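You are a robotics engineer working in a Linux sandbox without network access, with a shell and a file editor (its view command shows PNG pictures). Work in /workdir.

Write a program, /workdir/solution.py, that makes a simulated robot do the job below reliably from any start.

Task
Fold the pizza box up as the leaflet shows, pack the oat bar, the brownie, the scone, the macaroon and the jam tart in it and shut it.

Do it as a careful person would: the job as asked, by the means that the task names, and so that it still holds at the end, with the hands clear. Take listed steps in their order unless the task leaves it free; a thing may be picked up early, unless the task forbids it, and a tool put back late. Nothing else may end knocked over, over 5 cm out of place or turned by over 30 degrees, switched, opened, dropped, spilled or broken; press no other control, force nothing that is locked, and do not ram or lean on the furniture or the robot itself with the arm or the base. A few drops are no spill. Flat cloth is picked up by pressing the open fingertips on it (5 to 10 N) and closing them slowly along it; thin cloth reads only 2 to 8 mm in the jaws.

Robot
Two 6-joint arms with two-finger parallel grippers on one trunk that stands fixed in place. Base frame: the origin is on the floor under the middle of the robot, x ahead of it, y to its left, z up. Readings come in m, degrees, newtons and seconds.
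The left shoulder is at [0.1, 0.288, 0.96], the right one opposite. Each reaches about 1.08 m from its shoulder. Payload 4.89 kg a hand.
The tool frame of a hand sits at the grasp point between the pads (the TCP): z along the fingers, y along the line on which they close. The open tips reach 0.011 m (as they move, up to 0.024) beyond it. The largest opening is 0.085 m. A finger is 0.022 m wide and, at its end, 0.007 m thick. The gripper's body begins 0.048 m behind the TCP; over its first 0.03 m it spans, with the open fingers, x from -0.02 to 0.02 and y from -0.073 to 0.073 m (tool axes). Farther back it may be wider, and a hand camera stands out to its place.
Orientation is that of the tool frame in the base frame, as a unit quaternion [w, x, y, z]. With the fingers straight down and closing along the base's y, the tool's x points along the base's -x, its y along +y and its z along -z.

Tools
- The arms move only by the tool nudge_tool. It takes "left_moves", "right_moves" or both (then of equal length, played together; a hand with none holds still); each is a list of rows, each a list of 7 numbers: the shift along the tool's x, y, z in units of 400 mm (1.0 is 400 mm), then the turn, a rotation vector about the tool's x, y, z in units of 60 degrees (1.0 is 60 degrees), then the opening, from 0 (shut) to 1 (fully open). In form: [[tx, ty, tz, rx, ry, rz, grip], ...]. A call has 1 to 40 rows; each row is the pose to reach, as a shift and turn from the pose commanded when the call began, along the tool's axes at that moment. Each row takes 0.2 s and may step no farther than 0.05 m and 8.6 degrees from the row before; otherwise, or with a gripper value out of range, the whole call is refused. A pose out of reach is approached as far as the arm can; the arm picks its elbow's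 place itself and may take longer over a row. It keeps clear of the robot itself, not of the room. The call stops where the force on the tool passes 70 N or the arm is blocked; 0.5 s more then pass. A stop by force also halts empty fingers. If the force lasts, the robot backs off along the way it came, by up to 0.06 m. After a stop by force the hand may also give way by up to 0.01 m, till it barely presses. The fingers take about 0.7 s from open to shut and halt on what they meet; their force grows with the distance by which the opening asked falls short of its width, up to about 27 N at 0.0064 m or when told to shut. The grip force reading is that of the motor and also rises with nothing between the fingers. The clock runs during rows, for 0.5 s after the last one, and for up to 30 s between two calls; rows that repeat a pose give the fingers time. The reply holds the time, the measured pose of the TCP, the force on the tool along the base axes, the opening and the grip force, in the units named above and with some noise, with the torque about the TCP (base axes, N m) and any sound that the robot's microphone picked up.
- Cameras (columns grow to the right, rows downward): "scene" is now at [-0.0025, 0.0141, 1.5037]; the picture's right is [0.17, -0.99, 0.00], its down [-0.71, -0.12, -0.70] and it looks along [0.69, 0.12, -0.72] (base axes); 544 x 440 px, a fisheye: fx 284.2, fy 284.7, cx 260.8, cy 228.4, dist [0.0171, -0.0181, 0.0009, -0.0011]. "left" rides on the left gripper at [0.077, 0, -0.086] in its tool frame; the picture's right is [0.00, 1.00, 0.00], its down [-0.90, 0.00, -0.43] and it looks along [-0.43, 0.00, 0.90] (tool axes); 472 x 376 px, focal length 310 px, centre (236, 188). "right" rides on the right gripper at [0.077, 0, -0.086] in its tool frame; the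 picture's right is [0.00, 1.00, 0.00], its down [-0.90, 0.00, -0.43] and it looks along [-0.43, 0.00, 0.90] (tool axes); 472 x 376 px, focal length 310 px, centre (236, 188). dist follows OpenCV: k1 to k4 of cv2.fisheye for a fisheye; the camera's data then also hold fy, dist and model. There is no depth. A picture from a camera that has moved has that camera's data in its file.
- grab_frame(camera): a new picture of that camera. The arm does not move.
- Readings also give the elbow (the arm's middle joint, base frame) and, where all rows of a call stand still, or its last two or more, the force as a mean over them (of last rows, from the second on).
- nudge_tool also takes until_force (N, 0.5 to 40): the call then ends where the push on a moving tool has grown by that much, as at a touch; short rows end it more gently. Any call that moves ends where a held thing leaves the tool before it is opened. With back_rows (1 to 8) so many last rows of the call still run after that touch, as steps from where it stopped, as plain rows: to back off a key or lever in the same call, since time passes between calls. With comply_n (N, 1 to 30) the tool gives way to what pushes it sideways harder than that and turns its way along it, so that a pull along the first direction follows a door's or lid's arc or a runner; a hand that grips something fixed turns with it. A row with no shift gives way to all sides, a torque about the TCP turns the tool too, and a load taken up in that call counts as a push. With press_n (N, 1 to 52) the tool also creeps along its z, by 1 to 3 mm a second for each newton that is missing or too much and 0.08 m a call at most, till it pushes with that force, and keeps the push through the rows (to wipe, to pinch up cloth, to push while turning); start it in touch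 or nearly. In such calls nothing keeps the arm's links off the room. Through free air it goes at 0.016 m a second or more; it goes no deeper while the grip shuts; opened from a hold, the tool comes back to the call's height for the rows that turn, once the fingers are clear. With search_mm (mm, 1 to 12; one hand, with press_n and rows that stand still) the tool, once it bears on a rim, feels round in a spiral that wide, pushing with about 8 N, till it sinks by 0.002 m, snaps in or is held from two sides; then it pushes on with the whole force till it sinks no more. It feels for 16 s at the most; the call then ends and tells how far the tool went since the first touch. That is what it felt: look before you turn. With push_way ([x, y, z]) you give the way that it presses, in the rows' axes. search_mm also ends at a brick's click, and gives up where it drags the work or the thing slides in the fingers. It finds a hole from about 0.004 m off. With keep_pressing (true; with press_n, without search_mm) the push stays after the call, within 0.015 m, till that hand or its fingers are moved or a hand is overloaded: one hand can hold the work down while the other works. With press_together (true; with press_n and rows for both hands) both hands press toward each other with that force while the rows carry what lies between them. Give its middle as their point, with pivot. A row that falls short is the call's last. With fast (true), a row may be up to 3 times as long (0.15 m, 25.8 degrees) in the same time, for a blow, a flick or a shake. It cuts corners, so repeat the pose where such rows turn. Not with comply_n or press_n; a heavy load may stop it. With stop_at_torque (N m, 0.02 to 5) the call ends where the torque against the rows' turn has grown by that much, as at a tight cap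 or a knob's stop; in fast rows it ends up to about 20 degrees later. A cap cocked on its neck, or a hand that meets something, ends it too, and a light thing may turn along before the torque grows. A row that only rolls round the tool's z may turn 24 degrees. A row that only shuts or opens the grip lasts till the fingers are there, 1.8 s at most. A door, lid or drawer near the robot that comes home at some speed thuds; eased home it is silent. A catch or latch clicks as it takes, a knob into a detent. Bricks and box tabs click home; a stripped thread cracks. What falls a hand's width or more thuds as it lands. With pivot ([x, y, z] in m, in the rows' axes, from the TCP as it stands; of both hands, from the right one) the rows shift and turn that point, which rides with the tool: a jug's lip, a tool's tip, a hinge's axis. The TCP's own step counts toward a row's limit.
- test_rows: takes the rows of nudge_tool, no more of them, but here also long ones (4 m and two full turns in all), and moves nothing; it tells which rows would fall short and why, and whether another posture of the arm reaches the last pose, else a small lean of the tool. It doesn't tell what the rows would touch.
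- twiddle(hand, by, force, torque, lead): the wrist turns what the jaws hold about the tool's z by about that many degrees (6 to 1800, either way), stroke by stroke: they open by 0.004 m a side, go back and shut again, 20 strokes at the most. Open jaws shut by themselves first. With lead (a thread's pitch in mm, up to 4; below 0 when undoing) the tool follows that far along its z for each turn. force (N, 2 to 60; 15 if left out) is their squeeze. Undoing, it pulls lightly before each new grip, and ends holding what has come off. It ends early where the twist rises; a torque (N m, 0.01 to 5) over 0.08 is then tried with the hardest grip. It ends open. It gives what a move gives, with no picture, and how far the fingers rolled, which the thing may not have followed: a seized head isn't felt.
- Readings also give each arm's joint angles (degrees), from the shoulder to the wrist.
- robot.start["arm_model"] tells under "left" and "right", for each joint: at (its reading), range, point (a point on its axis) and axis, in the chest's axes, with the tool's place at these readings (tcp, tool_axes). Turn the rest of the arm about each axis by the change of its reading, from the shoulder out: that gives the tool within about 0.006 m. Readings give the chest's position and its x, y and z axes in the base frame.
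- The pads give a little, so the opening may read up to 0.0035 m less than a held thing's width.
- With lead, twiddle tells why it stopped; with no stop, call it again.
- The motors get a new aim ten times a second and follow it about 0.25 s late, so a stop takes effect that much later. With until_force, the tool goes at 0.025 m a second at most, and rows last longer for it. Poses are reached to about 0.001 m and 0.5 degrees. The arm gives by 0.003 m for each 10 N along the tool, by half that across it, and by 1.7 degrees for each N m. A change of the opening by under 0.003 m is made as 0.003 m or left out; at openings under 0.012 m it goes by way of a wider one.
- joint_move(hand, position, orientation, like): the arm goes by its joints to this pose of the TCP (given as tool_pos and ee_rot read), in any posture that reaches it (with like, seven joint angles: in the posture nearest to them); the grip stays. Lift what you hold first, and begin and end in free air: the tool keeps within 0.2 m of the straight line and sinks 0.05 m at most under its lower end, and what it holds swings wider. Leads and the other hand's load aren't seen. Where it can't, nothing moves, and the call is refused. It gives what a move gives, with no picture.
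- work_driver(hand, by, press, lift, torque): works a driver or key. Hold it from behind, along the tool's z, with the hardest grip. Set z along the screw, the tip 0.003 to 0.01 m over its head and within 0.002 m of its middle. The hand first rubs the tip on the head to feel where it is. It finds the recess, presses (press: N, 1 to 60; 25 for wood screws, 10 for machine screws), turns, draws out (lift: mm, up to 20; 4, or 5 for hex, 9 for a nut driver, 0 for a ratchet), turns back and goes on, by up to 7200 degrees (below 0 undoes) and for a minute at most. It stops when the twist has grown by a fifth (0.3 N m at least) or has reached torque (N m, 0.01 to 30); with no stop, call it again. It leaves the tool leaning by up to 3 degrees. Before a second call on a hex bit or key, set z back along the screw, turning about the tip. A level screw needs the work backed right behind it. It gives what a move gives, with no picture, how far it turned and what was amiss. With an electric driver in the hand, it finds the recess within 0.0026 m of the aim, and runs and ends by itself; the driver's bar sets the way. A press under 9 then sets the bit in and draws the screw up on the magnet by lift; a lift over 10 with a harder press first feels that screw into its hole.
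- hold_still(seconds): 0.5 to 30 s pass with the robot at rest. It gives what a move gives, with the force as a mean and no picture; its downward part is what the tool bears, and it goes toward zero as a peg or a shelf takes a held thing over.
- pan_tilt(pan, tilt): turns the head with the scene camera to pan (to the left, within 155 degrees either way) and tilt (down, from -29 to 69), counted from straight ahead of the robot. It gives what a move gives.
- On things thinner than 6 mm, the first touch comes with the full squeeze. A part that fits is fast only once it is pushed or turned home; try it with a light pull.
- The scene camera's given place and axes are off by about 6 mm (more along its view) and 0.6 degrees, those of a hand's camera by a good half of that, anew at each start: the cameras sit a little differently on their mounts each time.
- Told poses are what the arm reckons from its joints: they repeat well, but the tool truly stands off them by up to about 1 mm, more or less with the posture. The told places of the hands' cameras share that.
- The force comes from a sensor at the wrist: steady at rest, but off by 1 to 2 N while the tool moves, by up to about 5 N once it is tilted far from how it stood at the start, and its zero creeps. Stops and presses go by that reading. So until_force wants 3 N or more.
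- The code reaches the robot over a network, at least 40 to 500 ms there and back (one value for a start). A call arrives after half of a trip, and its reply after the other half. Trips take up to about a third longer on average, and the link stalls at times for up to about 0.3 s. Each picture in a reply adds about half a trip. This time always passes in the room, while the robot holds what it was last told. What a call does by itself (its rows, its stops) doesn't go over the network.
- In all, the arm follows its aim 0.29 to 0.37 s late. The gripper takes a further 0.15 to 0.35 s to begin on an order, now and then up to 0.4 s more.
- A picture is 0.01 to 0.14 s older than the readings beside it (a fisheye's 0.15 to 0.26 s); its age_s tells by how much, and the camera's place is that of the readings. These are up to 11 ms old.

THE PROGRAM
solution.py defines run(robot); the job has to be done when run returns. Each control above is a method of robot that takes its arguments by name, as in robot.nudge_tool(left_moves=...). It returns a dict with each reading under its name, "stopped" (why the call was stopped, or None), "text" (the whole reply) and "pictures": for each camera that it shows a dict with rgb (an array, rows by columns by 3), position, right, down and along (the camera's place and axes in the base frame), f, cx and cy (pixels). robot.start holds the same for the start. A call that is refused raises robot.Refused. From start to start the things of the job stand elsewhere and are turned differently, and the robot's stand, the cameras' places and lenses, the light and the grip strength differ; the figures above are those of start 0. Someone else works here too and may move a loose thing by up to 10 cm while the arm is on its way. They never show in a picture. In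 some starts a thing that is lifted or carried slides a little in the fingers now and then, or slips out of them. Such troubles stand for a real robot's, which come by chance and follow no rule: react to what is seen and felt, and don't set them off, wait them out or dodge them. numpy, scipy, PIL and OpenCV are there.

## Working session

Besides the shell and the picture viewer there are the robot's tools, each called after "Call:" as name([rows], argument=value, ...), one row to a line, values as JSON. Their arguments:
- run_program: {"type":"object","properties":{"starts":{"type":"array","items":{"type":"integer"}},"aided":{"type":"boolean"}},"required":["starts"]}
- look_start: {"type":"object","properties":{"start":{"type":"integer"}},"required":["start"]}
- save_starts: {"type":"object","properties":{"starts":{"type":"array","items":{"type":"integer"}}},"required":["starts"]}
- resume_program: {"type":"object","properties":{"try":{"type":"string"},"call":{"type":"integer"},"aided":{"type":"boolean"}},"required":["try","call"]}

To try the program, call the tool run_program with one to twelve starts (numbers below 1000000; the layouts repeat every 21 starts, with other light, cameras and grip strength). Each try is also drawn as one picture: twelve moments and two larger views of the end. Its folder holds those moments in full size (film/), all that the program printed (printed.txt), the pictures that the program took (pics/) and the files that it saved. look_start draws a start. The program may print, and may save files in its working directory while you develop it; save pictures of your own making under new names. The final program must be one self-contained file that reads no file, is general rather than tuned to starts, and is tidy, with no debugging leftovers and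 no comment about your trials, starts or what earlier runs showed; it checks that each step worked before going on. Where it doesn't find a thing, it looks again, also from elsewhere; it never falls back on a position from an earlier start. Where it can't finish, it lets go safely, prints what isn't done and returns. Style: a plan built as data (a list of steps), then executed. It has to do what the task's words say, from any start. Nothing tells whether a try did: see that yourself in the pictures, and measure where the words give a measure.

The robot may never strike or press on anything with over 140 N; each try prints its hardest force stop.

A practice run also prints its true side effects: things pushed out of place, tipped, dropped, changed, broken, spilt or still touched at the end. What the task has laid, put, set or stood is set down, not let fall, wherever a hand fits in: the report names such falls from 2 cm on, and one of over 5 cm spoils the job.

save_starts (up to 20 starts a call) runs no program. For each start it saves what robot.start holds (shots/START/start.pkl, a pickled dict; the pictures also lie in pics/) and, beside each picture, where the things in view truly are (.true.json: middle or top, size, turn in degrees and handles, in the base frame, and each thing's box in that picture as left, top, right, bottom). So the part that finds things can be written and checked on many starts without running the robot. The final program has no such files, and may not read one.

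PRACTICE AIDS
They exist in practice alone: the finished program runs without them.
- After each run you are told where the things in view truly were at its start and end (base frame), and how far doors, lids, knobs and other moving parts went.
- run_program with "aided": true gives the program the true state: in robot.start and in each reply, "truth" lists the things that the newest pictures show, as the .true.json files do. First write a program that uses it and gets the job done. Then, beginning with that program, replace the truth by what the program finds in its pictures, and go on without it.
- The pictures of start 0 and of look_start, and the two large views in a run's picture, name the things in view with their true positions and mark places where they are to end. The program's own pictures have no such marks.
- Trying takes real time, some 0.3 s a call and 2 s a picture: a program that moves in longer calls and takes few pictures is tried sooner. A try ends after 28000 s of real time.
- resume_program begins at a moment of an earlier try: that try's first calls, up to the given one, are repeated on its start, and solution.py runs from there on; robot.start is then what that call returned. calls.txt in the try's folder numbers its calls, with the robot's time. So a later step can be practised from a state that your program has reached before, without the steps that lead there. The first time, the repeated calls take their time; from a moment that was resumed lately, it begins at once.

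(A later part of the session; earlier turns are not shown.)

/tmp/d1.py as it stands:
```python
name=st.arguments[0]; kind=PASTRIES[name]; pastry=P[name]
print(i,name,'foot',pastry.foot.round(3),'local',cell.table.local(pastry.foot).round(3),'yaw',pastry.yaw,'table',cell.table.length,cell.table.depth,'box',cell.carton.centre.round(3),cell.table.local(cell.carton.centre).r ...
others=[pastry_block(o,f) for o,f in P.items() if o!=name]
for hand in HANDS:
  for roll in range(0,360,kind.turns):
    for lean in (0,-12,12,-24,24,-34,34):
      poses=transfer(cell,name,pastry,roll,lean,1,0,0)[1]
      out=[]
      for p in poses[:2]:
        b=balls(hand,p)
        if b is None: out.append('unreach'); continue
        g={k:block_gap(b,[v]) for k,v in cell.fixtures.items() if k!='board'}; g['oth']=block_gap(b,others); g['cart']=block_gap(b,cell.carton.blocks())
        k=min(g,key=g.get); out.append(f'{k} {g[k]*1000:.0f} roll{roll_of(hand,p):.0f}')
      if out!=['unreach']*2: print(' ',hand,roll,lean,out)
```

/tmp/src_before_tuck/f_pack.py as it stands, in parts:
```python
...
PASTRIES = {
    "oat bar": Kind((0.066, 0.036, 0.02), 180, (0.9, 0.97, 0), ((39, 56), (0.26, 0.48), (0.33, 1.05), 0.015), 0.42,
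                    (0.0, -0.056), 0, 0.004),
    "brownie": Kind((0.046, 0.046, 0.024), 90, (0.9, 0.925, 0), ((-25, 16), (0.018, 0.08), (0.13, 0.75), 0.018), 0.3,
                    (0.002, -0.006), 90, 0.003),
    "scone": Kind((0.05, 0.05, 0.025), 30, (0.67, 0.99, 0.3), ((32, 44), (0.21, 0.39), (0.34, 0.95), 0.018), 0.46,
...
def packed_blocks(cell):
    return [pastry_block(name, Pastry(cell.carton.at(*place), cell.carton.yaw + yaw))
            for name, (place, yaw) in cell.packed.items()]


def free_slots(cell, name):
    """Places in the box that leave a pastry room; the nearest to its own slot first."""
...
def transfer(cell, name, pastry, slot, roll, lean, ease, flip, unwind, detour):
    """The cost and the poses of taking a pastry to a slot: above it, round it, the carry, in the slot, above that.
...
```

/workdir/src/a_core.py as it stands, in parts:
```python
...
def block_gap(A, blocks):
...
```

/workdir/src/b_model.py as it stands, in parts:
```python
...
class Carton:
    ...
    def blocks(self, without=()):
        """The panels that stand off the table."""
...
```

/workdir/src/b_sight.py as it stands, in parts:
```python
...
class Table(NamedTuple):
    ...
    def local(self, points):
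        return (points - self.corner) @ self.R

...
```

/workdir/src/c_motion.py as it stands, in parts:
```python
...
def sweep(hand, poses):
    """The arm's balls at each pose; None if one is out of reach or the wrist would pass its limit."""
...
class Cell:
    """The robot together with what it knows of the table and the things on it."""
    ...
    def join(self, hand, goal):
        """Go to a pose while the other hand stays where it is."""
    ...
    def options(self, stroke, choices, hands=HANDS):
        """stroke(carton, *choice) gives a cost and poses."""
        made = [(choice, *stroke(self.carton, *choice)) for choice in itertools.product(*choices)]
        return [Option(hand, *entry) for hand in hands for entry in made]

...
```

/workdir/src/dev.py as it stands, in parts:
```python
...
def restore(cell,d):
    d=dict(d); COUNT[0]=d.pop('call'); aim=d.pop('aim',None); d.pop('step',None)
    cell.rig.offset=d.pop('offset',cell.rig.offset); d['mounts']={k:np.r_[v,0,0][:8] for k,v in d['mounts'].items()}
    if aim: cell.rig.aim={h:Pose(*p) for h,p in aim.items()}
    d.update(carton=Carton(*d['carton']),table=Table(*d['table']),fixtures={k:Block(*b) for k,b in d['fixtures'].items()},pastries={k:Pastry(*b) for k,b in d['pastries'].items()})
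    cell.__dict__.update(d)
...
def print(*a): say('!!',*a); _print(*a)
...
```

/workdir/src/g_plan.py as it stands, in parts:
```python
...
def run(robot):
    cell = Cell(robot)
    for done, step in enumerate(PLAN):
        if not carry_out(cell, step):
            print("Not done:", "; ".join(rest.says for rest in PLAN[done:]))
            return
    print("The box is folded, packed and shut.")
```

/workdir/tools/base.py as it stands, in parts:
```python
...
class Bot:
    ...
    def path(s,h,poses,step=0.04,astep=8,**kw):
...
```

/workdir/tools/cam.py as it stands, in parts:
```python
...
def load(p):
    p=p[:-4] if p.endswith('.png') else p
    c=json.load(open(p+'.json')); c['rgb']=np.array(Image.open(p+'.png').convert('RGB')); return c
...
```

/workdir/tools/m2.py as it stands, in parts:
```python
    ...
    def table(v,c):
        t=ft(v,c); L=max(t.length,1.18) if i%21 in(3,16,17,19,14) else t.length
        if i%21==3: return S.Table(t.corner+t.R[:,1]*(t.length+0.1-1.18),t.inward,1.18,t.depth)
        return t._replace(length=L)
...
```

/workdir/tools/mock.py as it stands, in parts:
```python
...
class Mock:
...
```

```bash
cd /workdir && sed -n '/== pack the oat bar/,$p' runs/054_start213/trace.txt | grep -v -E 'grab_frame|hold_still|pan_tilt' | sed -e 's/ \+/ /g' -e "s/'//g" | cut -c1-230 | sed -n '20,110p'
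```

```text
443 1270.9 right lower<set_down<move_pastry<pack n17 {until_force: 3.5} p[0.6585, -0.2928, 0.7624] F[-1.6, 0.7, 0.1] w0.064 g4.5 oF[-0.0, 0.0, -0.0] 
 # down [-0.0001 -0.0002 -0. ] [-1.6 0.7 0.1]
444 1273.0 right grip<set_down<move_pastry<pack n3 p[0.6584, -0.2929, 0.7623] F[-1.8, 0.6, 0.6] w0.0736 g0.1 oF[-0.0, 0.0, -0.0] 
445 1275.0 right set_down<move_pastry<pack n5 p[0.658, -0.2928, 0.8519] F[-0.7, 0.9, -0.1] w0.0736 g0.0 oF[-0.0, 0.0, -0.0] 
446 1278.2 right join<travel<look<pack n10 p[0.6505, -0.2525, 0.957] F[-0.2, 0.4, -0.4] w0.0853 g0.0 oF[-0.0, 0.0, -1.0] 
 look 51 right BAD moved [0. 0.] err [ 0.9 -0.3] -0.2 
449 1283.3 right join<travel<look<pack n10 p[0.609, -0.2375, 0.9418] F[0.4, -0.6, -0.1] w0.0853 g0.1 oF[-0.0, 1.0, -1.0] 
 look 52 right ok moved [-0.9 -0.1] err [ 0. -0.5] -0.3 
452 1288.0 right join<travel<search_from<seek n7 p[0.6458, -0.295, 0.9528] F[-0.7, 0.8, 0.8] w0.0853 g0.0 oF[-0.0, 0.0, -1.0] 
 spot 53 {oat bar: [-0.0, 1.0, 0.0]} missed [brownie, scone, macaroon, jam tart]
== pack the brownie
458 1297.7 right join<travel<search_from<seek n10 p[0.9664, -0.1596, 0.9419] F[0.4, 0.5, 0.9] w0.0853 g0.0 oF[-0.0, 0.0, -0.0] 
 spot 55 {jam tart: [-0.0, -1.0, 0.0], macaroon: [-1.0, -1.0, 0.0], brownie: [-1.0, 0.0, 0.0]} missed [oat bar, scone]
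461 1303.4 right join<travel<alone<go_to_pastry n7 p[0.9977, -0.1053, 0.8565] F[-0.4, 0.2, 0.6] w0.0643 g0.1 oF[-0.0, 0.0, 0.0] 
 # pack brownie right (0, -24, 0, -1, 0, 0.15) 0.68 [0.0015 0. 0. ] -1.0
464 1307.6 right move_pastry<pack n1 p[0.9986, -0.1046, 0.8565] F[-0.7, 0.5, 0.6] w0.0643 g0.1 oF[-0.0, 0.0, -0.0] 
465 1309.5 right lower<move_pastry<pack n4 p[0.9987, -0.104, 0.8104] F[-0.2, 0.6, 2.1] w0.0643 g0.2 oF[-0.0, 0.0, 0.0] 
466 1313.9 right lower<move_pastry<pack n17 {until_force: 3.5} p[0.9991, -0.1038, 0.7757] F[0.6, 0.7, 0.7] w0.0643 g0.1 oF[-0.0, 0.0, 0.0] 
 # down [ 0.0012 0.0013 -0.0005] [0.6 0.7 0.7]
467 1316.7 right grip<move_pastry<pack n5 p[0.9992, -0.1042, 0.7766] F[1.1, 0.8, 1.9] w0.036 g8.6 oF[-0.0, 0.0, 0.0] stopped in row 5 (right hand): the held thing left the tool; the commanded pose is now the measured one 
468 1318.6 right grip<move_pastry<pack n5 p[0.9979, -0.1045, 0.7765] F[0.9, 1.3, 1.6] w0.0432 g0.9 oF[-1.0, 0.0, 0.0] 
469 1320.3 right move_pastry<pack n3 p[0.9979, -0.1049, 0.8301] F[0.3, 0.4, -0.4] w0.0432 g0.9 oF[-0.0, 0.0, 0.0] 
grip force [0.5, 1.1, 0.9]
473 1332.0 right move_pastry<pack n32 p[0.6993, -0.2546, 0.8302] F[-1.4, 0.6, -0.4] w0.0436 g0.9 oF[-0.0, -0.0, -0.0] 
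grip force [0.5, 1.1, 0.7]
 glance scene True 0.0021
481 1342.0 right lower<set_down<move_pastry<pack n2 p[0.6988, -0.2544, 0.8027] F[-1.0, 0.5, 0.6] w0.0432 g0.1 oF[-0.0, -0.0, -1.0] 
482 1344.7 right lower<set_down<move_pastry<pack n17 {until_force: 3.5} p[0.6989, -0.2541, 0.7894] F[-0.8, 0.6, -0.1] w0.0432 g1.3 oF[0.0, -0.0, -1.0] stopped in row 9 (right hand): the force on the tool changed by as much as was 
 # down [0.0001 0.0004 0.0202] [-0.8 0.6 -0.1]
483 1352.9 right move_pastry<pack n35 p[0.9979, -0.1054, 0.8308] F[-0.8, -0.1, 0.9] w0.0432 g0.1 oF[-0.0, 0.0, -1.0] 
484 1354.3 right lower<set_down<move_pastry<pack n2 p[0.9978, -0.105, 0.8109] F[-0.2, 0.6, 1.2] w0.0432 g0.1 oF[-0.0, 0.0, -1.0] 
485 1358.7 right lower<set_down<move_pastry<pack n17 {until_force: 3.5} p[0.9979, -0.1055, 0.7774] F[0.5, 0.2, 1.2] w0.0432 g0.1 oF[-0.0, 0.0, -1.0] 
 # down [-0. -0.0004 0.0012] [0.5 0.2 1.2]
486 1360.7 right grip<set_down<move_pastry<pack n3 p[0.9979, -0.1055, 0.7774] F[0.6, 0.3, 1.3] w0.064 g0.1 oF[-0.0, 0.0, -1.0] 
487 1362.6 right set_down<move_pastry<pack n5 p[0.9975, -0.1052, 0.8666] F[-0.5, 0.5, 0.4] w0.064 g0.0 oF[-0.0, 0.0, -1.0] 
!! pack the brownie: something is in the way of the brownie
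488 1364.8 left park<find_again n6 p[0.3277, 0.1523, 1.2399] F[-0.3, 0.2, -0.8] w0.0853 g0.1 oF[-0.0, 0.0, 1.0] 
489 1370.8 right park<find_again n25 p[0.3896, -0.6107, 1.2398] F[-0.8, 0.3, 0.3] w0.064 g0.1 oF[0.0, 0.0, -0.0] 
 # again 0.088 [-0.005 0. 0. ] 0.0
493 1378.9 right join<travel<look<find_again n16 p[0.6489, -0.2524, 0.9573] F[-0.6, 0.8, 0.6] w0.0853 g0.1 oF[-0.0, -0.0, -0.0] 
 look 60 right BAD moved [0. 0.] err [-2.2 -1.1] 0.3 
496 1383.6 right join<travel<look<find_again n8 p[0.6333, -0.237, 0.9527] F[-0.1, 0.4, 0.0] w0.0853 g0.0 oF[0.0, -0.0, 0.0] 
 look 61 right ok moved [ 2.8 -0.2] err [ 0.6 -1.3] 0.2 
502 1392.3 right join<travel<search_from<seek n10 p[0.9363, -0.1249, 0.9423] F[-1.3, 0.7, 0.9] w0.0853 g0.0 oF[-1.0, -0.0, -0.0] 
 spot 63 {scone: [0.0, 0.0, 0.0], jam tart: [0.0, -1.0, 0.0], macaroon: [-0.0, -1.0, 0.0]} missed [oat bar, brownie]
505 1397.5 right join<travel<search_from<seek n9 p[0.9626, -0.1641, 0.9396] F[0.0, 0.6, 0.4] w0.0853 g0.2 oF[-1.0, -0.0, -1.0] 
 spot 64 {jam tart: [-0.0, -1.0, 0.0], macaroon: [-0.0, -1.0, 0.0]} missed [oat bar, brownie, scone]
508 1401.8 right join<travel<search_from<seek n3 p[0.9231, -0.1108, 0.951] F[-0.5, -0.3, 0.5] w0.0853 g0.1 oF[-1.0, -0.0, -0.0] 
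 spot 65 {jam tart: [0.0, -1.0, 0.0], scone: [-1.0, -0.0, 0.0], macaroon: [-1.0, -1.0, 0.0]} missed [oat bar, brownie]
511 1407.3 right join<travel<search_from<seek n9 p[0.6909, -0.2545, 0.9513] F[0.2, 0.1, -0.5] w0.0853 g0.0 oF[-0.0, 0.0, -0.0] 
 spot 66 {oat bar: [-1.0, 0.0, 0.0], brownie: [0.0, -0.0, 0.0]} missed [scone, macaroon, jam tart]
== pack the scone
517 1431.2 right join<travel<search_from<seek n40 p[0.8238, -0.143, 0.9497] F[-0.2, -0.7, -0.3] w0.0853 g0.1 oF[-0.0, 0.0, -0.0] 
518 1433.6 right join<travel<search_from<seek n7 p[0.8465, -0.1239, 0.9503] F[-1.0, -0.2, 0.1] w0.0853 g0.1 oF[-0.0, -0.0, -0.0] 
 spot 68 {jam tart: [-0.0, -1.0, 0.0], scone: [-1.0, 1.0, 0.0], macaroon: [-1.0, -1.0, 0.0]} missed [oat bar, brownie]
521 1442.6 right join<travel<alone<go_to_pastry n4 p[0.8465, -0.1443, 0.8532] F[-1.2, 0.1, 0.5] w0.068 g0.1 oF[-0.0, 0.0, -1.0] 
 # pack scone right (330, 0, 0, 1, 0, 0) 0.88 [ 0.001 -0.0005 0. ] 0.0
524 1445.9 right move_pastry<pack n1 p[0.8475, -0.1449, 0.8531] F[-1.1, -0.2, 0.4] w0.068 g0.0 oF[-0.0, -0.0, -0.0] 
525 1447.8 right lower<move_pastry<pack n4 p[0.8475, -0.1449, 0.8076] F[-1.1, 1.1, 0.7] w0.068 g0.0 oF[-0.0, 0.0, -0.0] 
526 1452.1 right lower<move_pastry<pack n17 {until_force: 3.5} p[0.8471, -0.1448, 0.7728] F[-0.5, 0.6, 0.9] w0.068 g0.0 oF[-0.0, -0.0, -0.0] 
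 # down [-0. -0. -0.0001] [-0.5 0.6 0.9]
527 1454.7 right grip<move_pastry<pack n5 p[0.8471, -0.1448, 0.7732] F[-0.5, 0.4, 1.5] w0.0467 g0.7 oF[-0.0, -0.0, -0.0] 
528 1456.3 right move_pastry<pack n3 p[0.8475, -0.1448, 0.8272] F[-0.2, -0.1, -0.4] w0.0464 g1.0 oF[-1.0, -0.0, -0.0] 
grip force [1.0, 1.1, 1.0]
532 1463.9 right move_pastry<pack n12 p[0.6633, -0.2144, 0.8271] F[0.5, 0.6, -0.1] w0.0464 g1.3 oF[-0.0, 0.0, -0.0] 
grip force [1.3, 1.5, 1.7]
 glance scene True 0.0024
540 1473.6 right lower<set_down<move_pastry<pack n2 p[0.6636, -0.2143, 0.7996] F[-0.2, 0.2, 0.9] w0.0464 g0.8 oF[0.0, 0.0, -0.0] 
541 1478.0 right lower<set_down<move_pastry<pack n17 {until_force: 3.5} p[0.664, -0.2146, 0.766] F[0.0, 0.8, 1.3] w0.0464 g1.1 oF[0.0, 0.0, -0.0] 
 # down [ 0.0008 -0.0005 0.0001] [0. 0.8 1.3]
542 1480.0 right grip<set_down<move_pastry<pack n3 p[0.6639, -0.2146, 0.766] F[0.0, 0.6, 1.3] w0.0572 g0.0 oF[0.0, 0.0, -0.0] 
543 1482.0 right set_down<move_pastry<pack n5 p[0.6636, -0.2145, 0.8559] F[-1.0, 0.3, 0.0] w0.0572 g0.0 oF[0.0, -0.0, 0.0] 
544 1484.3 right join<travel<look<pack n5 p[0.716, -0.3173, 0.9521] F[-0.3, 1.1, -0.2] w0.0853 g0.0 oF[0.0, -0.0, 0.0] 
 look 72 right ok moved [-1.2 1.7] err [-0.7 0.5] 0.3 
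547 1489.2 right join<travel<search_from<seek n8 p[0.6518, -0.2194, 0.9518] F[-0.3, -0.9, -0.3] w0.0853 g0.0 oF[-0.0, 0.0, -0.0] 
 spot 73 {oat bar: [-1.0, -0.0, 0.0], scone: [1.0, -0.0, 0.0], brownie: [0.0, -1.0, 0.0]} missed [macaroon, jam tart]
== pack the macaroon
553 1497.8 right join<travel<search_from<seek n8 p[0.8921, -0.0837, 0.9521] F[-0.3, -0.3, -0.4] w0.0853 g0.0 oF[-1.0, 0.0, -0.0] 
 spot 75 {jam tart: [-1.0, 0.0, 0.0], macaroon: [-1.0, -1.0, 0.0]} missed [oat bar, brownie, scone]
556 1505.0 right join<travel<alone<go_to_pastry n3 p[0.9004, -0.077, 0.8561] F[-0.8, -0.7, 0.6] w0.0624 g0.1 oF[-0.0, -0.0, -0.0] 
 # pack macaroon right (330, -12, 22, 1, 0, 0) 0.78 [-0.0005 -0.0005 0. ] 0.0
559 1508.3 right move_pastry<pack n1 p[0.9005, -0.0771, 0.856] F[-0.6, -0.8, 0.2] w0.0624 g0.0 oF[-0.0, -0.0, -1.0] 
560 1510.1 right lower<move_pastry<pack n4 p[0.9005, -0.0775, 0.8096] F[-0.4, 0.3, 0.3] w0.0624 g0.1 oF[-0.0, -0.0, -0.0] 
561 1514.5 right lower<move_pastry<pack n17 {until_force: 3.5} p[0.9008, -0.0774, 0.7757] F[-0.3, 0.1, -0.3] w0.0624 g0.0 oF[-0.0, -0.0, -0.0] 
 # down [0.0004 0.0003 0.0001] [-0.3 0.1 -0.3]
562 1516.9 right grip<move_pastry<pack n5 p[0.9007, -0.0774, 0.776] F[-0.1, 0.1, 0.5] w0.0436 g4.9 oF[-0.0, -0.0, -0.0] 
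563 1518.7 right move_pastry<pack n4 p[0.9002, -0.0776, 0.8381] F[-0.9, -0.5, -1.0] w0.0436 g5.0 oF[-0.0, -0.0, -0.0] 
grip force [5.3, 4.9, 4.9]
567 1527.4 right move_pastry<pack n18 p[0.7433, -0.2932, 0.8373] F[0.4, 0.3, 0.7] w0.0436 g4.8 oF[-0.0, 0.0, -1.0] 
grip force [4.9, 4.8, 5.0]
 glance scene True 0.0013
```

```bash
cd /workdir && for s in 212 213 214 220 222 223 224 225 226 227 228 229; do echo -n "$s: "; sed -n '/== pack the oat bar/,/== see/p' runs/054_start$s/trace.txt | awk '/# pack/{printf "\n   %s ",$3} /grip<move_pastry/{for(i=1;i<=NF;i++) if($i~/^[wg][0-9]/) printf "%s ",$i; if($0~/left the tool/) printf "LEFT "} /^grip force/{sub("grip force ",""); gsub(" ",""); printf "%s ",$0} /held\?/{printf "held?%s ",$3} /^!!/{printf "!! "}' | tr '\n' '|' | sed 's/ \+/ /g'; echo; done; grep -n "^46[5-9]" runs/054_start213/calls.txt | cut -c1-300
```

```text
212: | oat w0.0721 g0.0 LEFT w0.064 g4.2 [4.6,4.1,4.6] [4.0,4.1,4.8] | brownie w0.0427 g1.4 [1.3,1.1,1.0] [1.5,1.1,1.3] | scone w0.0451 g2.3 [1.1,1.9,2.0] [2.3,1.9,1.9] | macaroon w0.0413 g0.1 [0.1,0.1,0.0] held?0.05055565 !! | macaroon w0.0437 g6.1 [6.1,7.2,6.1] [5.7,5.6,6.6] | jam w0.0448 g1.9 [1.2,1.3,1.1] [1.4,1.2,0.9] 
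213: | oat w0.064 g4.4 [4.3,4.2,4.7] [4.3,4.6,4.3] | brownie w0.036 g8.6 LEFT w0.0432 g0.9 [0.5,1.1,0.9] [0.5,1.1,0.7] !! | scone w0.0467 g0.7 [1.0,1.1,1.0] [1.3,1.5,1.7] | macaroon w0.0436 g4.9 [5.3,4.9,4.9] [4.9,4.8,5.0] !! !! !! !! !! !! 
214: | oat w0.034 g10.9 [11.1,10.6,10.9] [10.5,11.0,11.1] | brownie w0.0437 g0.7 [1.2,0.7,1.4] [1.2,0.7,1.4] | scone w0.0453 g1.4 [1.3,1.5,1.7] [1.6,1.6,1.3] | macaroon w0.0428 g8.2 [8.7,8.5,8.3] [9.0,8.7,8.2] | jam w0.0439 g1.6 [1.5,1.4,1.4] [2.2,1.6,1.5] 
220: | oat w0.0641 g4.1 [4.3,4.4,4.2] [4.2,4.5,3.5] | brownie w0.0432 g1.6 LEFT w0.0432 g1.0 [0.3,1.0,0.9] [0.7,0.9,0.4] | scone w0.0464 g0.9 [0.8,1.0,0.7] [1.1,1.3,1.2] | macaroon w0.0435 g4.6 [4.6,4.7,3.8] [3.9,4.0,3.8] | jam w0.0452 g1.5 [1.3,1.6,0.6] [1.4,1.3,0.7] 
222: | oat w0.0636 g5.5 [5.7,6.0,5.5] [5.8,5.7,5.3] | brownie w0.044 g0.9 LEFT w0.0435 g1.0 [1.5,1.3,0.7] [1.2,0.8,0.8] | scone w0.0464 g1.5 LEFT w0.0464 g1.0 [1.1,0.9,0.6] [0.8,0.5,1.0] | macaroon w0.0435 g4.8 [5.1,4.1,4.0] [4.8,4.3,4.5] | jam w0.0452 g2.0 [0.9,1.3,0.7] [1.0,1.0,1.1] 
223: | oat w0.0641 g4.7 [4.5,4.5,4.5] [4.4,4.4,4.6] | brownie w0.0441 g1.1 [0.0,0.0,0.0] held?0.8144471 [0.1,0.0,0.0] held?0.6781242 [0.0,0.0,0.1] held?0.0154514555 !! | brownie w0.0435 g1.4 [1.3,1.1,1.6] [0.3,1.1,0.5] held?0.91226035 | scone w0.0435 g16.2 LEFT w0.0455 g1.5 [1.2,1.6,1.7] [1.2,1.5,1.5] | macaroon w0.0435 g4.0 [4.1,3.9,4.3] [4.8,4.4,4.2] | jam w0.0452 g1.4 [1.6,1.4,1.1] [1.0,1.2,0.7] 
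224: | oat w0.0343 g6.6 [6.1,6.6,6.3] [6.2,6.3,6.4] | brownie w0.0432 g0.1 LEFT w0.0432 g0.3 [1.0,1.0,0.9] [0.8,0.8,0.6] | scone w0.0463 g2.4 LEFT w0.046 g0.9 [0.9,1.1,1.1] [0.8,0.9,0.6] | macaroon w0.0432 g5.8 [5.6,5.1,5.9] [4.9,5.4,5.9] | jam w0.0452 g1.7 [0.7,1.3,1.0] [1.1,0.9,1.0] 
225: | oat !! | oat w0.0645 g4.1 [4.2,4.3,4.3] [4.0,3.8,4.4] | brownie w0.0441 g1.1 LEFT w0.0441 g0.9 [1.1,0.9,1.6] [0.7,1.2,1.1] | scone w0.042 g13.0 [1.0,1.1,0.6] [1.1,1.0,0.7] [0.8,1.0,0.6] | macaroon w0.0435 g3.3 [3.9,3.1,3.5] [3.4,4.3,3.5] | jam w0.0453 g1.0 [1.0,0.6,1.1] [1.3,0.8,0.8] 
226: | oat w0.0653 g3.3 LEFT w0.0635 g5.4 [5.8,5.7,5.5] [5.7,5.7,5.9] | brownie w0.0425 g1.6 [1.6,1.3,0.7] [1.4,1.2,1.9] | scone w0.0455 g1.4 [1.7,1.1,0.7] [1.0,1.3,1.8] | macaroon w0.0435 g7.4 [7.5,7.7,7.5] [7.5,7.7,7.5] | jam w0.0452 g1.8 [0.9,1.0,1.6] [0.0,0.0,0.0] held?0.026769267 !! | jam w0.0452 g0.9 [1.3,1.0,1.2] [1.1,1.6,1.1] 
227: | oat w0.0344 g7.6 [7.5,7.9,7.2] [7.4,7.8,7.4] | brownie w0.0428 g1.4 [0.6,1.4,0.8] [0.6,0.5,1.2] | scone w0.0448 g2.8 [1.9,2.4,2.2] [2.3,2.3,2.2] | macaroon w0.0431 g5.2 [5.4,5.2,5.6] [5.4,5.4,5.6] | jam w0.0451 g1.6 [2.0,0.6,1.3] [0.9,1.4,1.4] 
228: | oat w0.0343 g7.7 [7.3,7.3,7.7] [7.7,7.1,6.8] | brownie w0.0416 g2.1 [1.7,1.5,2.4] [2.5,1.6,1.4] | scone w0.0451 g1.7 [1.5,2.1,2.1] [2.0,2.2,1.2] | macaroon w0.0435 g4.8 [5.2,5.1,5.1] [5.4,4.8,5.2] | jam w0.0451 g1.6 [1.9,1.0,1.1] [0.6,0.8,1.2] 
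229: | oat w0.064 g5.4 [4.7,4.5,4.6] [4.9,4.1,4.2] | brownie w0.0424 g1.1 [1.0,1.0,1.4] [0.9,1.8,1.7] | scone w0.046 g1.0 [1.1,0.6,1.0] [1.0,0.9,0.0] | macaroon w0.0432 g4.1 [4.2,4.9,4.1] [4.3,4.2,4.0] | jam w0.0448 g0.6 [0.6,0.7,0.9] [0.4,1.0,0.7] 
465:465 1309.5 s nudge_tool
466:466 1313.9 s nudge_tool
467:467 1316.7 s nudge_tool
468:468 1318.6 s nudge_tool
469:469 1320.3 s nudge_tool
```

```bash
cd /workdir && python3 - <<'E'
import pickle,numpy as np
for s in (212,213,214,220,222,223,224,225,226,227,228,229):
    L=pickle.load(open(f'runs/054_start{s}/log.pkl','rb')); out=[]
    for k,e in enumerate(L):
        if e['step'].startswith('pack') and e['camera']!='scene':
            n=e['step'][9:]; T=e['truth'].get(n)
            p,R,g=e['aim'][e['camera']]
            if T and g<0.8 and abs(p[2]-0.83)<0.016 and np.linalg.norm(np.array(T['centre'])-p)<0.04:
                out.append(f"{n[:4]}{k}:{np.round(R.T@(np.array(T['centre'])-p)*1000).astype(int).tolist()} z{(T['foot_top_z'][0]-0.74)*1000:.0f}")
    print(s,' '.join(out).replace(', ',','))
E
grep -A14 "pack the jam tart" runs/054_start226/trace.txt | grep -E "spot|!!|# " | cut -c1-200;  sed -n '/== pack the jam tart/,/== see/p' runs/054_start226/trace.txt | grep -E "heard|spot|!!|# pack|lower<set_down" | cut -c1-200
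```

```text
212 oat 45:[-1,1,11] z63 brow52:[0,1,13] z63 scon61:[1,-1,11] z63 maca74:[-2,0,11] z63 jam 81:[0,1,16] z64
213 oat 49:[-1,1,9] z64 brow57:[-11,0,35] z38 scon70:[0,0,11] z63 maca77:[1,0,13] z62
214 oat 45:[-2,-1,16] z63 brow52:[1,1,14] z63 scon59:[1,-1,14] z64 maca66:[-1,0,10] z64 jam 73:[0,-1,14] z63
220 oat 44:[1,-1,10] z63 brow51:[-2,0,12] z63 scon58:[0,1,10] z63 maca65:[-1,0,10] z64 jam 72:[0,0,11] z65
222 oat 44:[-1,-1,10] z63 brow51:[0,0,11] z64 scon62:[-1,-1,10] z63 maca69:[-2,1,10] z64 jam 76:[0,0,13] z64
223 oat 44:[-2,0,12] z64 brow61:[-1,0,18] z62 brow62:[-1,0,18] z62 scon69:[0,-1,11] z63 maca76:[0,-1,12] z63 jam 83:[-1,0,16] z62
224 oat 50:[-2,-1,17] z60 brow57:[0,0,12] z63 scon64:[1,1,10] z63 maca71:[0,1,10] z64 jam 78:[1,0,13] z63
225 oat 50:[-1,1,11] z64 brow57:[2,-1,12] z64 scon64:[-1,1,11] z65 maca71:[-1,1,11] z64 jam 78:[-1,-1,14] z64
226 oat 45:[-1,0,11] z63 brow52:[-3,-1,16] z62 scon59:[-2,-1,10] z62 maca66:[-1,1,10] z64 jam 79:[-2,1,15] z63
227 oat 45:[-1,0,15] z64 brow52:[-1,-1,14] z64 scon59:[3,0,10] z63 maca66:[0,0,11] z64 jam 73:[0,1,18] z61
228 oat 45:[2,0,17] z64 brow52:[1,0,12] z63 scon59:[-1,-1,13] z64 maca66:[0,0,10] z64 jam 73:[0,1,15] z65
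229 oat 45:[-2,1,12] z64 brow52:[3,-1,12] z63 scon59:[5,0,14] z64 maca66:[-1,0,10] z63 jam 73:[1,-2,13] z64
527 1320.0 hold_still wait<_view<spot_pastries<search_from<seek
528  grab_frame _view<spot_pastries<search_from<seek<pack
     spot 71 {'jam tart': [-0.0, 1.0, -1.0]} missed ['oat bar', 'brownie', 'scone', 'macaroon']
   # pack jam tart right (60, -24, 12, 1, 0, 0) 0.96 [0.0005 0.     0.    ] 0.0
!! pack the jam tart: the jam tart is not between the fingers
   # again 0.098 [0. 0. 0.] 0.0
527 1320.0 hold_still wait<_view<spot_pastries<search_from<seek
528  grab_frame _view<spot_pastries<search_from<seek<pack
     spot 71 {'jam tart': [-0.0, 1.0, -1.0]} missed ['oat bar', 'brownie', 'scone', 'macaroon']
   # pack jam tart right (60, -24, 12, 1, 0, 0) 0.96 [0.0005 0.     0.    ] 0.0
!! pack the jam tart: the jam tart is not between the fingers
559 1374.0 hold_still wait<_view<spot_pastries<search_from<seek
560  grab_frame _view<spot_pastries<search_from<seek<pack
     spot 77 {'jam tart': [1.0, 1.0, -1.0]} missed ['oat bar', 'scone']
   # pack jam tart right (30, -12, 0, 1, 0, 0) 0.98 [-0.0005 -0.0005  0.    ] 0.0
581 1416.9 right lower<set_down<move_pastry<pack n2  p[0.7375, -0.2341, 0.8009] F[-0.6, 0.6, -1.0] w0.0452 g1.0 oF[-0.0, -1.0, -0.0]  
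582 1421.3 right lower<set_down<move_pastry<pack n17 {'until_force': 3.5} p[0.7376, -0.234, 0.7678] F[-1.4, 1.4, 1.1] w0.0452 g1.7 oF[-0.0, -0.0, 0.0]  
589 1434.0 hold_still wait<_view<spot_pastries<search_from<seek
590  grab_frame _view<spot_pastries<search_from<seek<pack
     spot 82 {'scone': [0.0, 1.0, -1.0], 'oat bar': [0.0, 1.0, -1.0], 'jam tart': [0.0, 1.0, -1.0], 'brownie': [0.0, 1.0, -1.0], 'macaroon': [1.0, 1.0, -1.0]} missed []
```

```bash
cd /workdir && sed -n '/== pack the macaroon/,$p' runs/054_start213/trace.txt | grep -E '^ |^!!|^==' | sed -e 's/ \+/ /g' -e "s/'//g" | cut -c1-200 | head -24; cat tools/d1.py; cat /tmp/d2.py
```

```text
== pack the macaroon
 spot 75 {jam tart: [-1.0, 0.0, 0.0], macaroon: [-1.0, -1.0, 0.0]} missed [oat bar, brownie, scone]
 # pack macaroon right (330, -12, 22, 1, 0, 0) 0.78 [-0.0005 -0.0005 0. ] 0.0
 # down [0.0004 0.0003 0.0001] [-0.3 0.1 -0.3]
 glance scene True 0.0013
 # down [ 0.001 -0. 0.0004] [-1.1 0.3 0.4]
 look 79 right ok moved [-0. 0.] err [-0.7 0.5] 0.3 
 spot 80 {oat bar: [-0.0, 0.0, 0.0], macaroon: [-3.0, 1.0, 0.0], brownie: [-0.0, -0.0, 0.0]} missed [scone, jam tart]
== pack the jam tart
 spot 82 {jam tart: [0.0, 0.0, 0.0]} missed [oat bar, brownie, scone, macaroon]
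!! pack the jam tart: the fingers have no room to take the jam tart to a free place
 # again 0.091 [-0.005 -0.005 0. ] 0.0
 look 84 left ok moved [3.2 1.2] err [ 0.6 -0.3] 0.2 
 spot 86 {jam tart: [0.0, 0.0, 0.0]} missed [oat bar, brownie, scone, macaroon]
!! pack the jam tart: the fingers have no room to take the jam tart to a free place
 # again 0.09 [ 0. -0.005 0. ] -4.0
 look 88 left ok moved [2.4 0.8] err [ 0.4 -0.5] 0.2 
 spot 90 {jam tart: [1.0, 0.0, 0.0]} missed [oat bar, brownie, scone, macaroon]
!! pack the jam tart: the fingers have no room to take the jam tart to a free place
 # again 0.09 [-0.005 0. 0. ] 0.0
 look 92 right ok moved [1.8 1.5] err [-0.8 0.3] 0.3 
 spot 94 {jam tart: [-0.0, -0.0, 0.0]} missed [oat bar, brownie, scone, macaroon]
!! pack the jam tart: the fingers have no room to take the jam tart to a free place
 # again 0.09 [-0.005 0. 0. ] 0.0
"""d1.py RUN step : diagnose team() for a snapshot"""
import sys; sys.path.insert(0,'/workdir/tools')
from mock import *
import pickle
S=load(); run,pre=sys.argv[1:3]; i=int(run.split('start')[1])
d=[v for k,v in pickle.load(open(f'/workdir/runs/{run}/snaps.pkl','rb')).items() if k.startswith(pre)][0]
r=Mock(i%21); cell=S.Cell(r); S.restore(cell,d); X,Y,Z=np.eye(3)
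print(cell.carton.centre,cell.carton.yaw,{k:round(v) for k,v in cell.carton.angles.items() if v},cell.table,cell.holder)
for k,b in cell.fixtures.items(): print(k,cell.table.local(b.centre).round(3),b.half.round(3),b.rounding)
def team(self,options,spots,moving,states):
    passed=[b for s in states for b in self.carton.folded(s).blocks()]
    for o in options:
        bs=S.sweep(o.hand,o.poses)
        print(o.hand,o.choice,None if bs is None else round(min(self.room_gap(b,self.carton.blocks(without=moving)) for b in bs),4),[None if S.roll_of(o.hand,p) is None else round(S.roll_of(o.hand,p)) for p in o.poses])
    strokes=self.rank(options,self.carton.blocks(without=moving))
    for sc,o,sw in strokes:
        holds=self.rank(self.holds(S.OTHER[o.hand],spots),passed)
        print(o.hand,o.choice,len(holds),sorted([round(S.ball_gap(sw,b),4) for _,_,b in holds])[-5:])
    raise SystemExit
S.Cell.team=team
st=[s for s in S.PLAN if s.says.startswith(pre)][0]; st.action(cell,*st.arguments)
import sys; sys.path.insert(0,'/workdir/tools')
from mock import *
import pickle
S=load(); run,pre=sys.argv[1:3]; i=int(run.split('start')[1])
d=[v for k,v in pickle.load(open(f'/workdir/runs/{run}/snaps.pkl','rb')).items() if k.startswith(pre)][0]
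r=Mock(i%21); cell=S.Cell(r); S.restore(cell,d); X,Y,Z=np.eye(3)
print(cell.table, cell.table.local(cell.carton.centre),cell.berth)
def team(self,options,spots,moving,states):
    for o in options:
        bs=S.sweep(o.hand,o.poses)
        if bs:
            print(o.hand,o.choice)
            for b in bs: print('  ',{k:round(S.block_gap(b,[f]),3) for k,f in self.fixtures.items() if S.block_gap(b,[f])<0.02},round(S.block_gap(b,self.carton.blocks(without=moving)),3), round(self.room_gap(b),3))
    raise SystemExit
S.Cell.team=team
st=[s for s in S.PLAN if s.says.startswith(pre)][0]; st.action(cell,*st.arguments)
```

```bash
cd /workdir && cat > /tmp/d3.py <<'E'
import sys; sys.path.insert(0,'/workdir/tools')
from mock import *
import pickle,itertools,collections
S=load(); run,pre=sys.argv[1:3]; i=int(run.split('start')[1])
d=[v for k,v in pickle.load(open(f'/workdir/runs/{run}/snaps.pkl','rb')).items() if k.startswith(pre)][0]
r=Mock(i%21); cell=S.Cell(r); S.restore(cell,d); X,Y,Z=np.eye(3); name=pre[9:]
print(cell.carton.centre,cell.carton.yaw,cell.packed,cell.pastries)
for k,b in cell.fixtures.items(): print(k,cell.table.local(b.centre).round(3),b.half.round(3),b.rounding)
kind,pastry=S.PASTRIES[name],cell.pastries[name]
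slots=S.free_slots(cell,name); print([np.round([(s-cell.carton.centre)@cell.carton.x,(s-cell.carton.centre)@cell.carton.y],3) for s in slots])
choices = [range(0, 360, min(kind.turns, 90)), (0, -12, 12, -24, 24, -34, 34, -43, 43), (0, 12, 22), S.FLIPS, (0, 1), (0, 0.15)]
res=[]
for o in cell.options(lambda _,*c:S.transfer(cell,name,pastry,*c),[slots[:1],*choices]):
    b=S.sweep(o.hand,o.poses)
    if b:
        g={k:min(S.block_gap(x,[f]) for x in b) for k,f in cell.fixtures.items() if k!='board'}
        g['carton']=min(S.block_gap(x,cell.carton.blocks()) for x in b); g['packed']=min(S.block_gap(x,S.packed_blocks(cell)) for x in b)
        k=min(g,key=g.get); res.append((round(g[k],4),k,o.hand,o.choice[1:]))
print(len(res)); [print(x) for x in sorted(res)[::-1][:12]]
E
python3 /tmp/d3.py 054_start213 'pack the jam tart'; python3 - <<'E'
import pickle
L=pickle.load(open('/workdir/runs/054_start226/log.pkl','rb')); print(L[77]['truth']['jam tart']['centre'],L[77]['carton'][:2])
L=pickle.load(open('/workdir/runs/054_start223/log.pkl','rb')); print([(k,e['truth']['brownie']['centre']) for k,e in enumerate(L) if 'brownie' in e['truth'] and 48<k<62],L[55]['carton'][:2])
E
```

```text
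[ 0.69692332 -0.25149533  0.74017518] -44.97757909758981 {'oat bar': (array([ 0.00019192, -0.05718163,  0.003     ]), np.float64(179.95612696648305)), 'brownie': (array([0.02774586, 0.05711774, 0.003     ]), np.float64(116.9505631302305)), 'scone': (array([-0.04955771,  0.00300992,  0.003     ]), np.float64(44.95363156991775)), 'macaroon': (array([0.05484134, 0.00122835, 0.003     ]), np.float64(44.97757909758981))} {'scone': Pastry(foot=array([ 0.66401523, -0.21435652,  0.74317518]), yaw=np.float64(0.0)), 'jam tart': Pastry(foot=array([ 0.96452262, -0.01473313,  0.75017518]), yaw=np.float64(0.0)), 'oat bar': Pastry(foot=array([ 0.65767872, -0.29259551,  0.74317518]), yaw=np.float64(134.0)), 'macaroon': Pastry(foot=array([ 0.7365854 , -0.28938993,  0.74317518]), yaw=np.float64(0.0)), 'brownie': Pastry(foot=array([ 0.75775532, -0.23207027,  0.74317518]), yaw=np.float64(72.0))}
trunk [-0.655  0.3   -0.44 ] [0.3  0.55 0.5 ] 0.008
left wall [-0.25   1.431  0.25 ] [1.25  0.249 0.95 ] 0.008
right wall [-0.25  -0.295  0.25 ] [1.25  0.205 0.95 ] 0.008
right post [ 0.475 -0.25   0.25 ] [0.525 0.25  0.95 ] 0.008
back wall [0.745 0.59  0.25 ] [0.255 1.09  0.95 ] 0.008
leaflet [0.425 0.437 0.16 ] [0.065 0.392 0.16 ] 0.0
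board [0.175 0.974 0.018] [0.13  0.084 0.02 ] 0.0
[array([-0.03 ,  0.054]), array([0.003, 0.   ])]
298
(-0.003, 'packed', 'right', (330, -43, 22, -1, 0, 0.15))
(-0.003, 'packed', 'right', (330, -43, 22, -1, 0, 0))
(-0.003, 'packed', 'right', (240, 43, 22, 1, 1, 0.15))
(-0.003, 'packed', 'right', (240, 43, 22, 1, 1, 0))
(-0.003, 'packed', 'right', (210, 43, 22, 1, 0, 0.15))
(-0.003, 'packed', 'right', (210, 43, 22, 1, 0, 0))
(-0.003, 'packed', 'right', (180, 43, 22, 1, 0, 0.15))
(-0.003, 'packed', 'right', (180, 43, 22, 1, 0, 0))
(-0.003, 'packed', 'right', (150, 43, 22, 1, 0, 0.15))
(-0.003, 'packed', 'right', (150, 43, 22, 1, 0, 0))
(-0.003, 'packed', 'right', (60, -43, 22, -1, 0, 0.15))
(-0.003, 'packed', 'right', (30, -43, 22, -1, 1, 0.15))
[0.938, -0.034, 0.76] (array([ 0.70026781, -0.27042538,  0.7389    ]), np.float64(-44.58521224064061))
[(49, [0.737, 0.544, 0.762]), (50, [0.737, 0.544, 0.762]), (51, [0.737, 0.544, 0.762]), (52, [0.737, 0.544, 0.762]), (53, [0.737, 0.544, 0.762]), (54, [0.737, 0.544, 0.762]), (55, [0.737, 0.544, 0.762]), (56, [0.737, 0.544, 0.762]), (57, [0.737, 0.544, 0.762]), (58, [0.737, 0.544, 0.762]), (59, [0.737, 0.544, 0.762]), (60, [0.737, 0.544, 0.762]), (61, [0.686, 0.125, 0.814])] (array([0.68569949, 0.12960029, 0.73988592]), np.float64(0.11017552973277346))
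```

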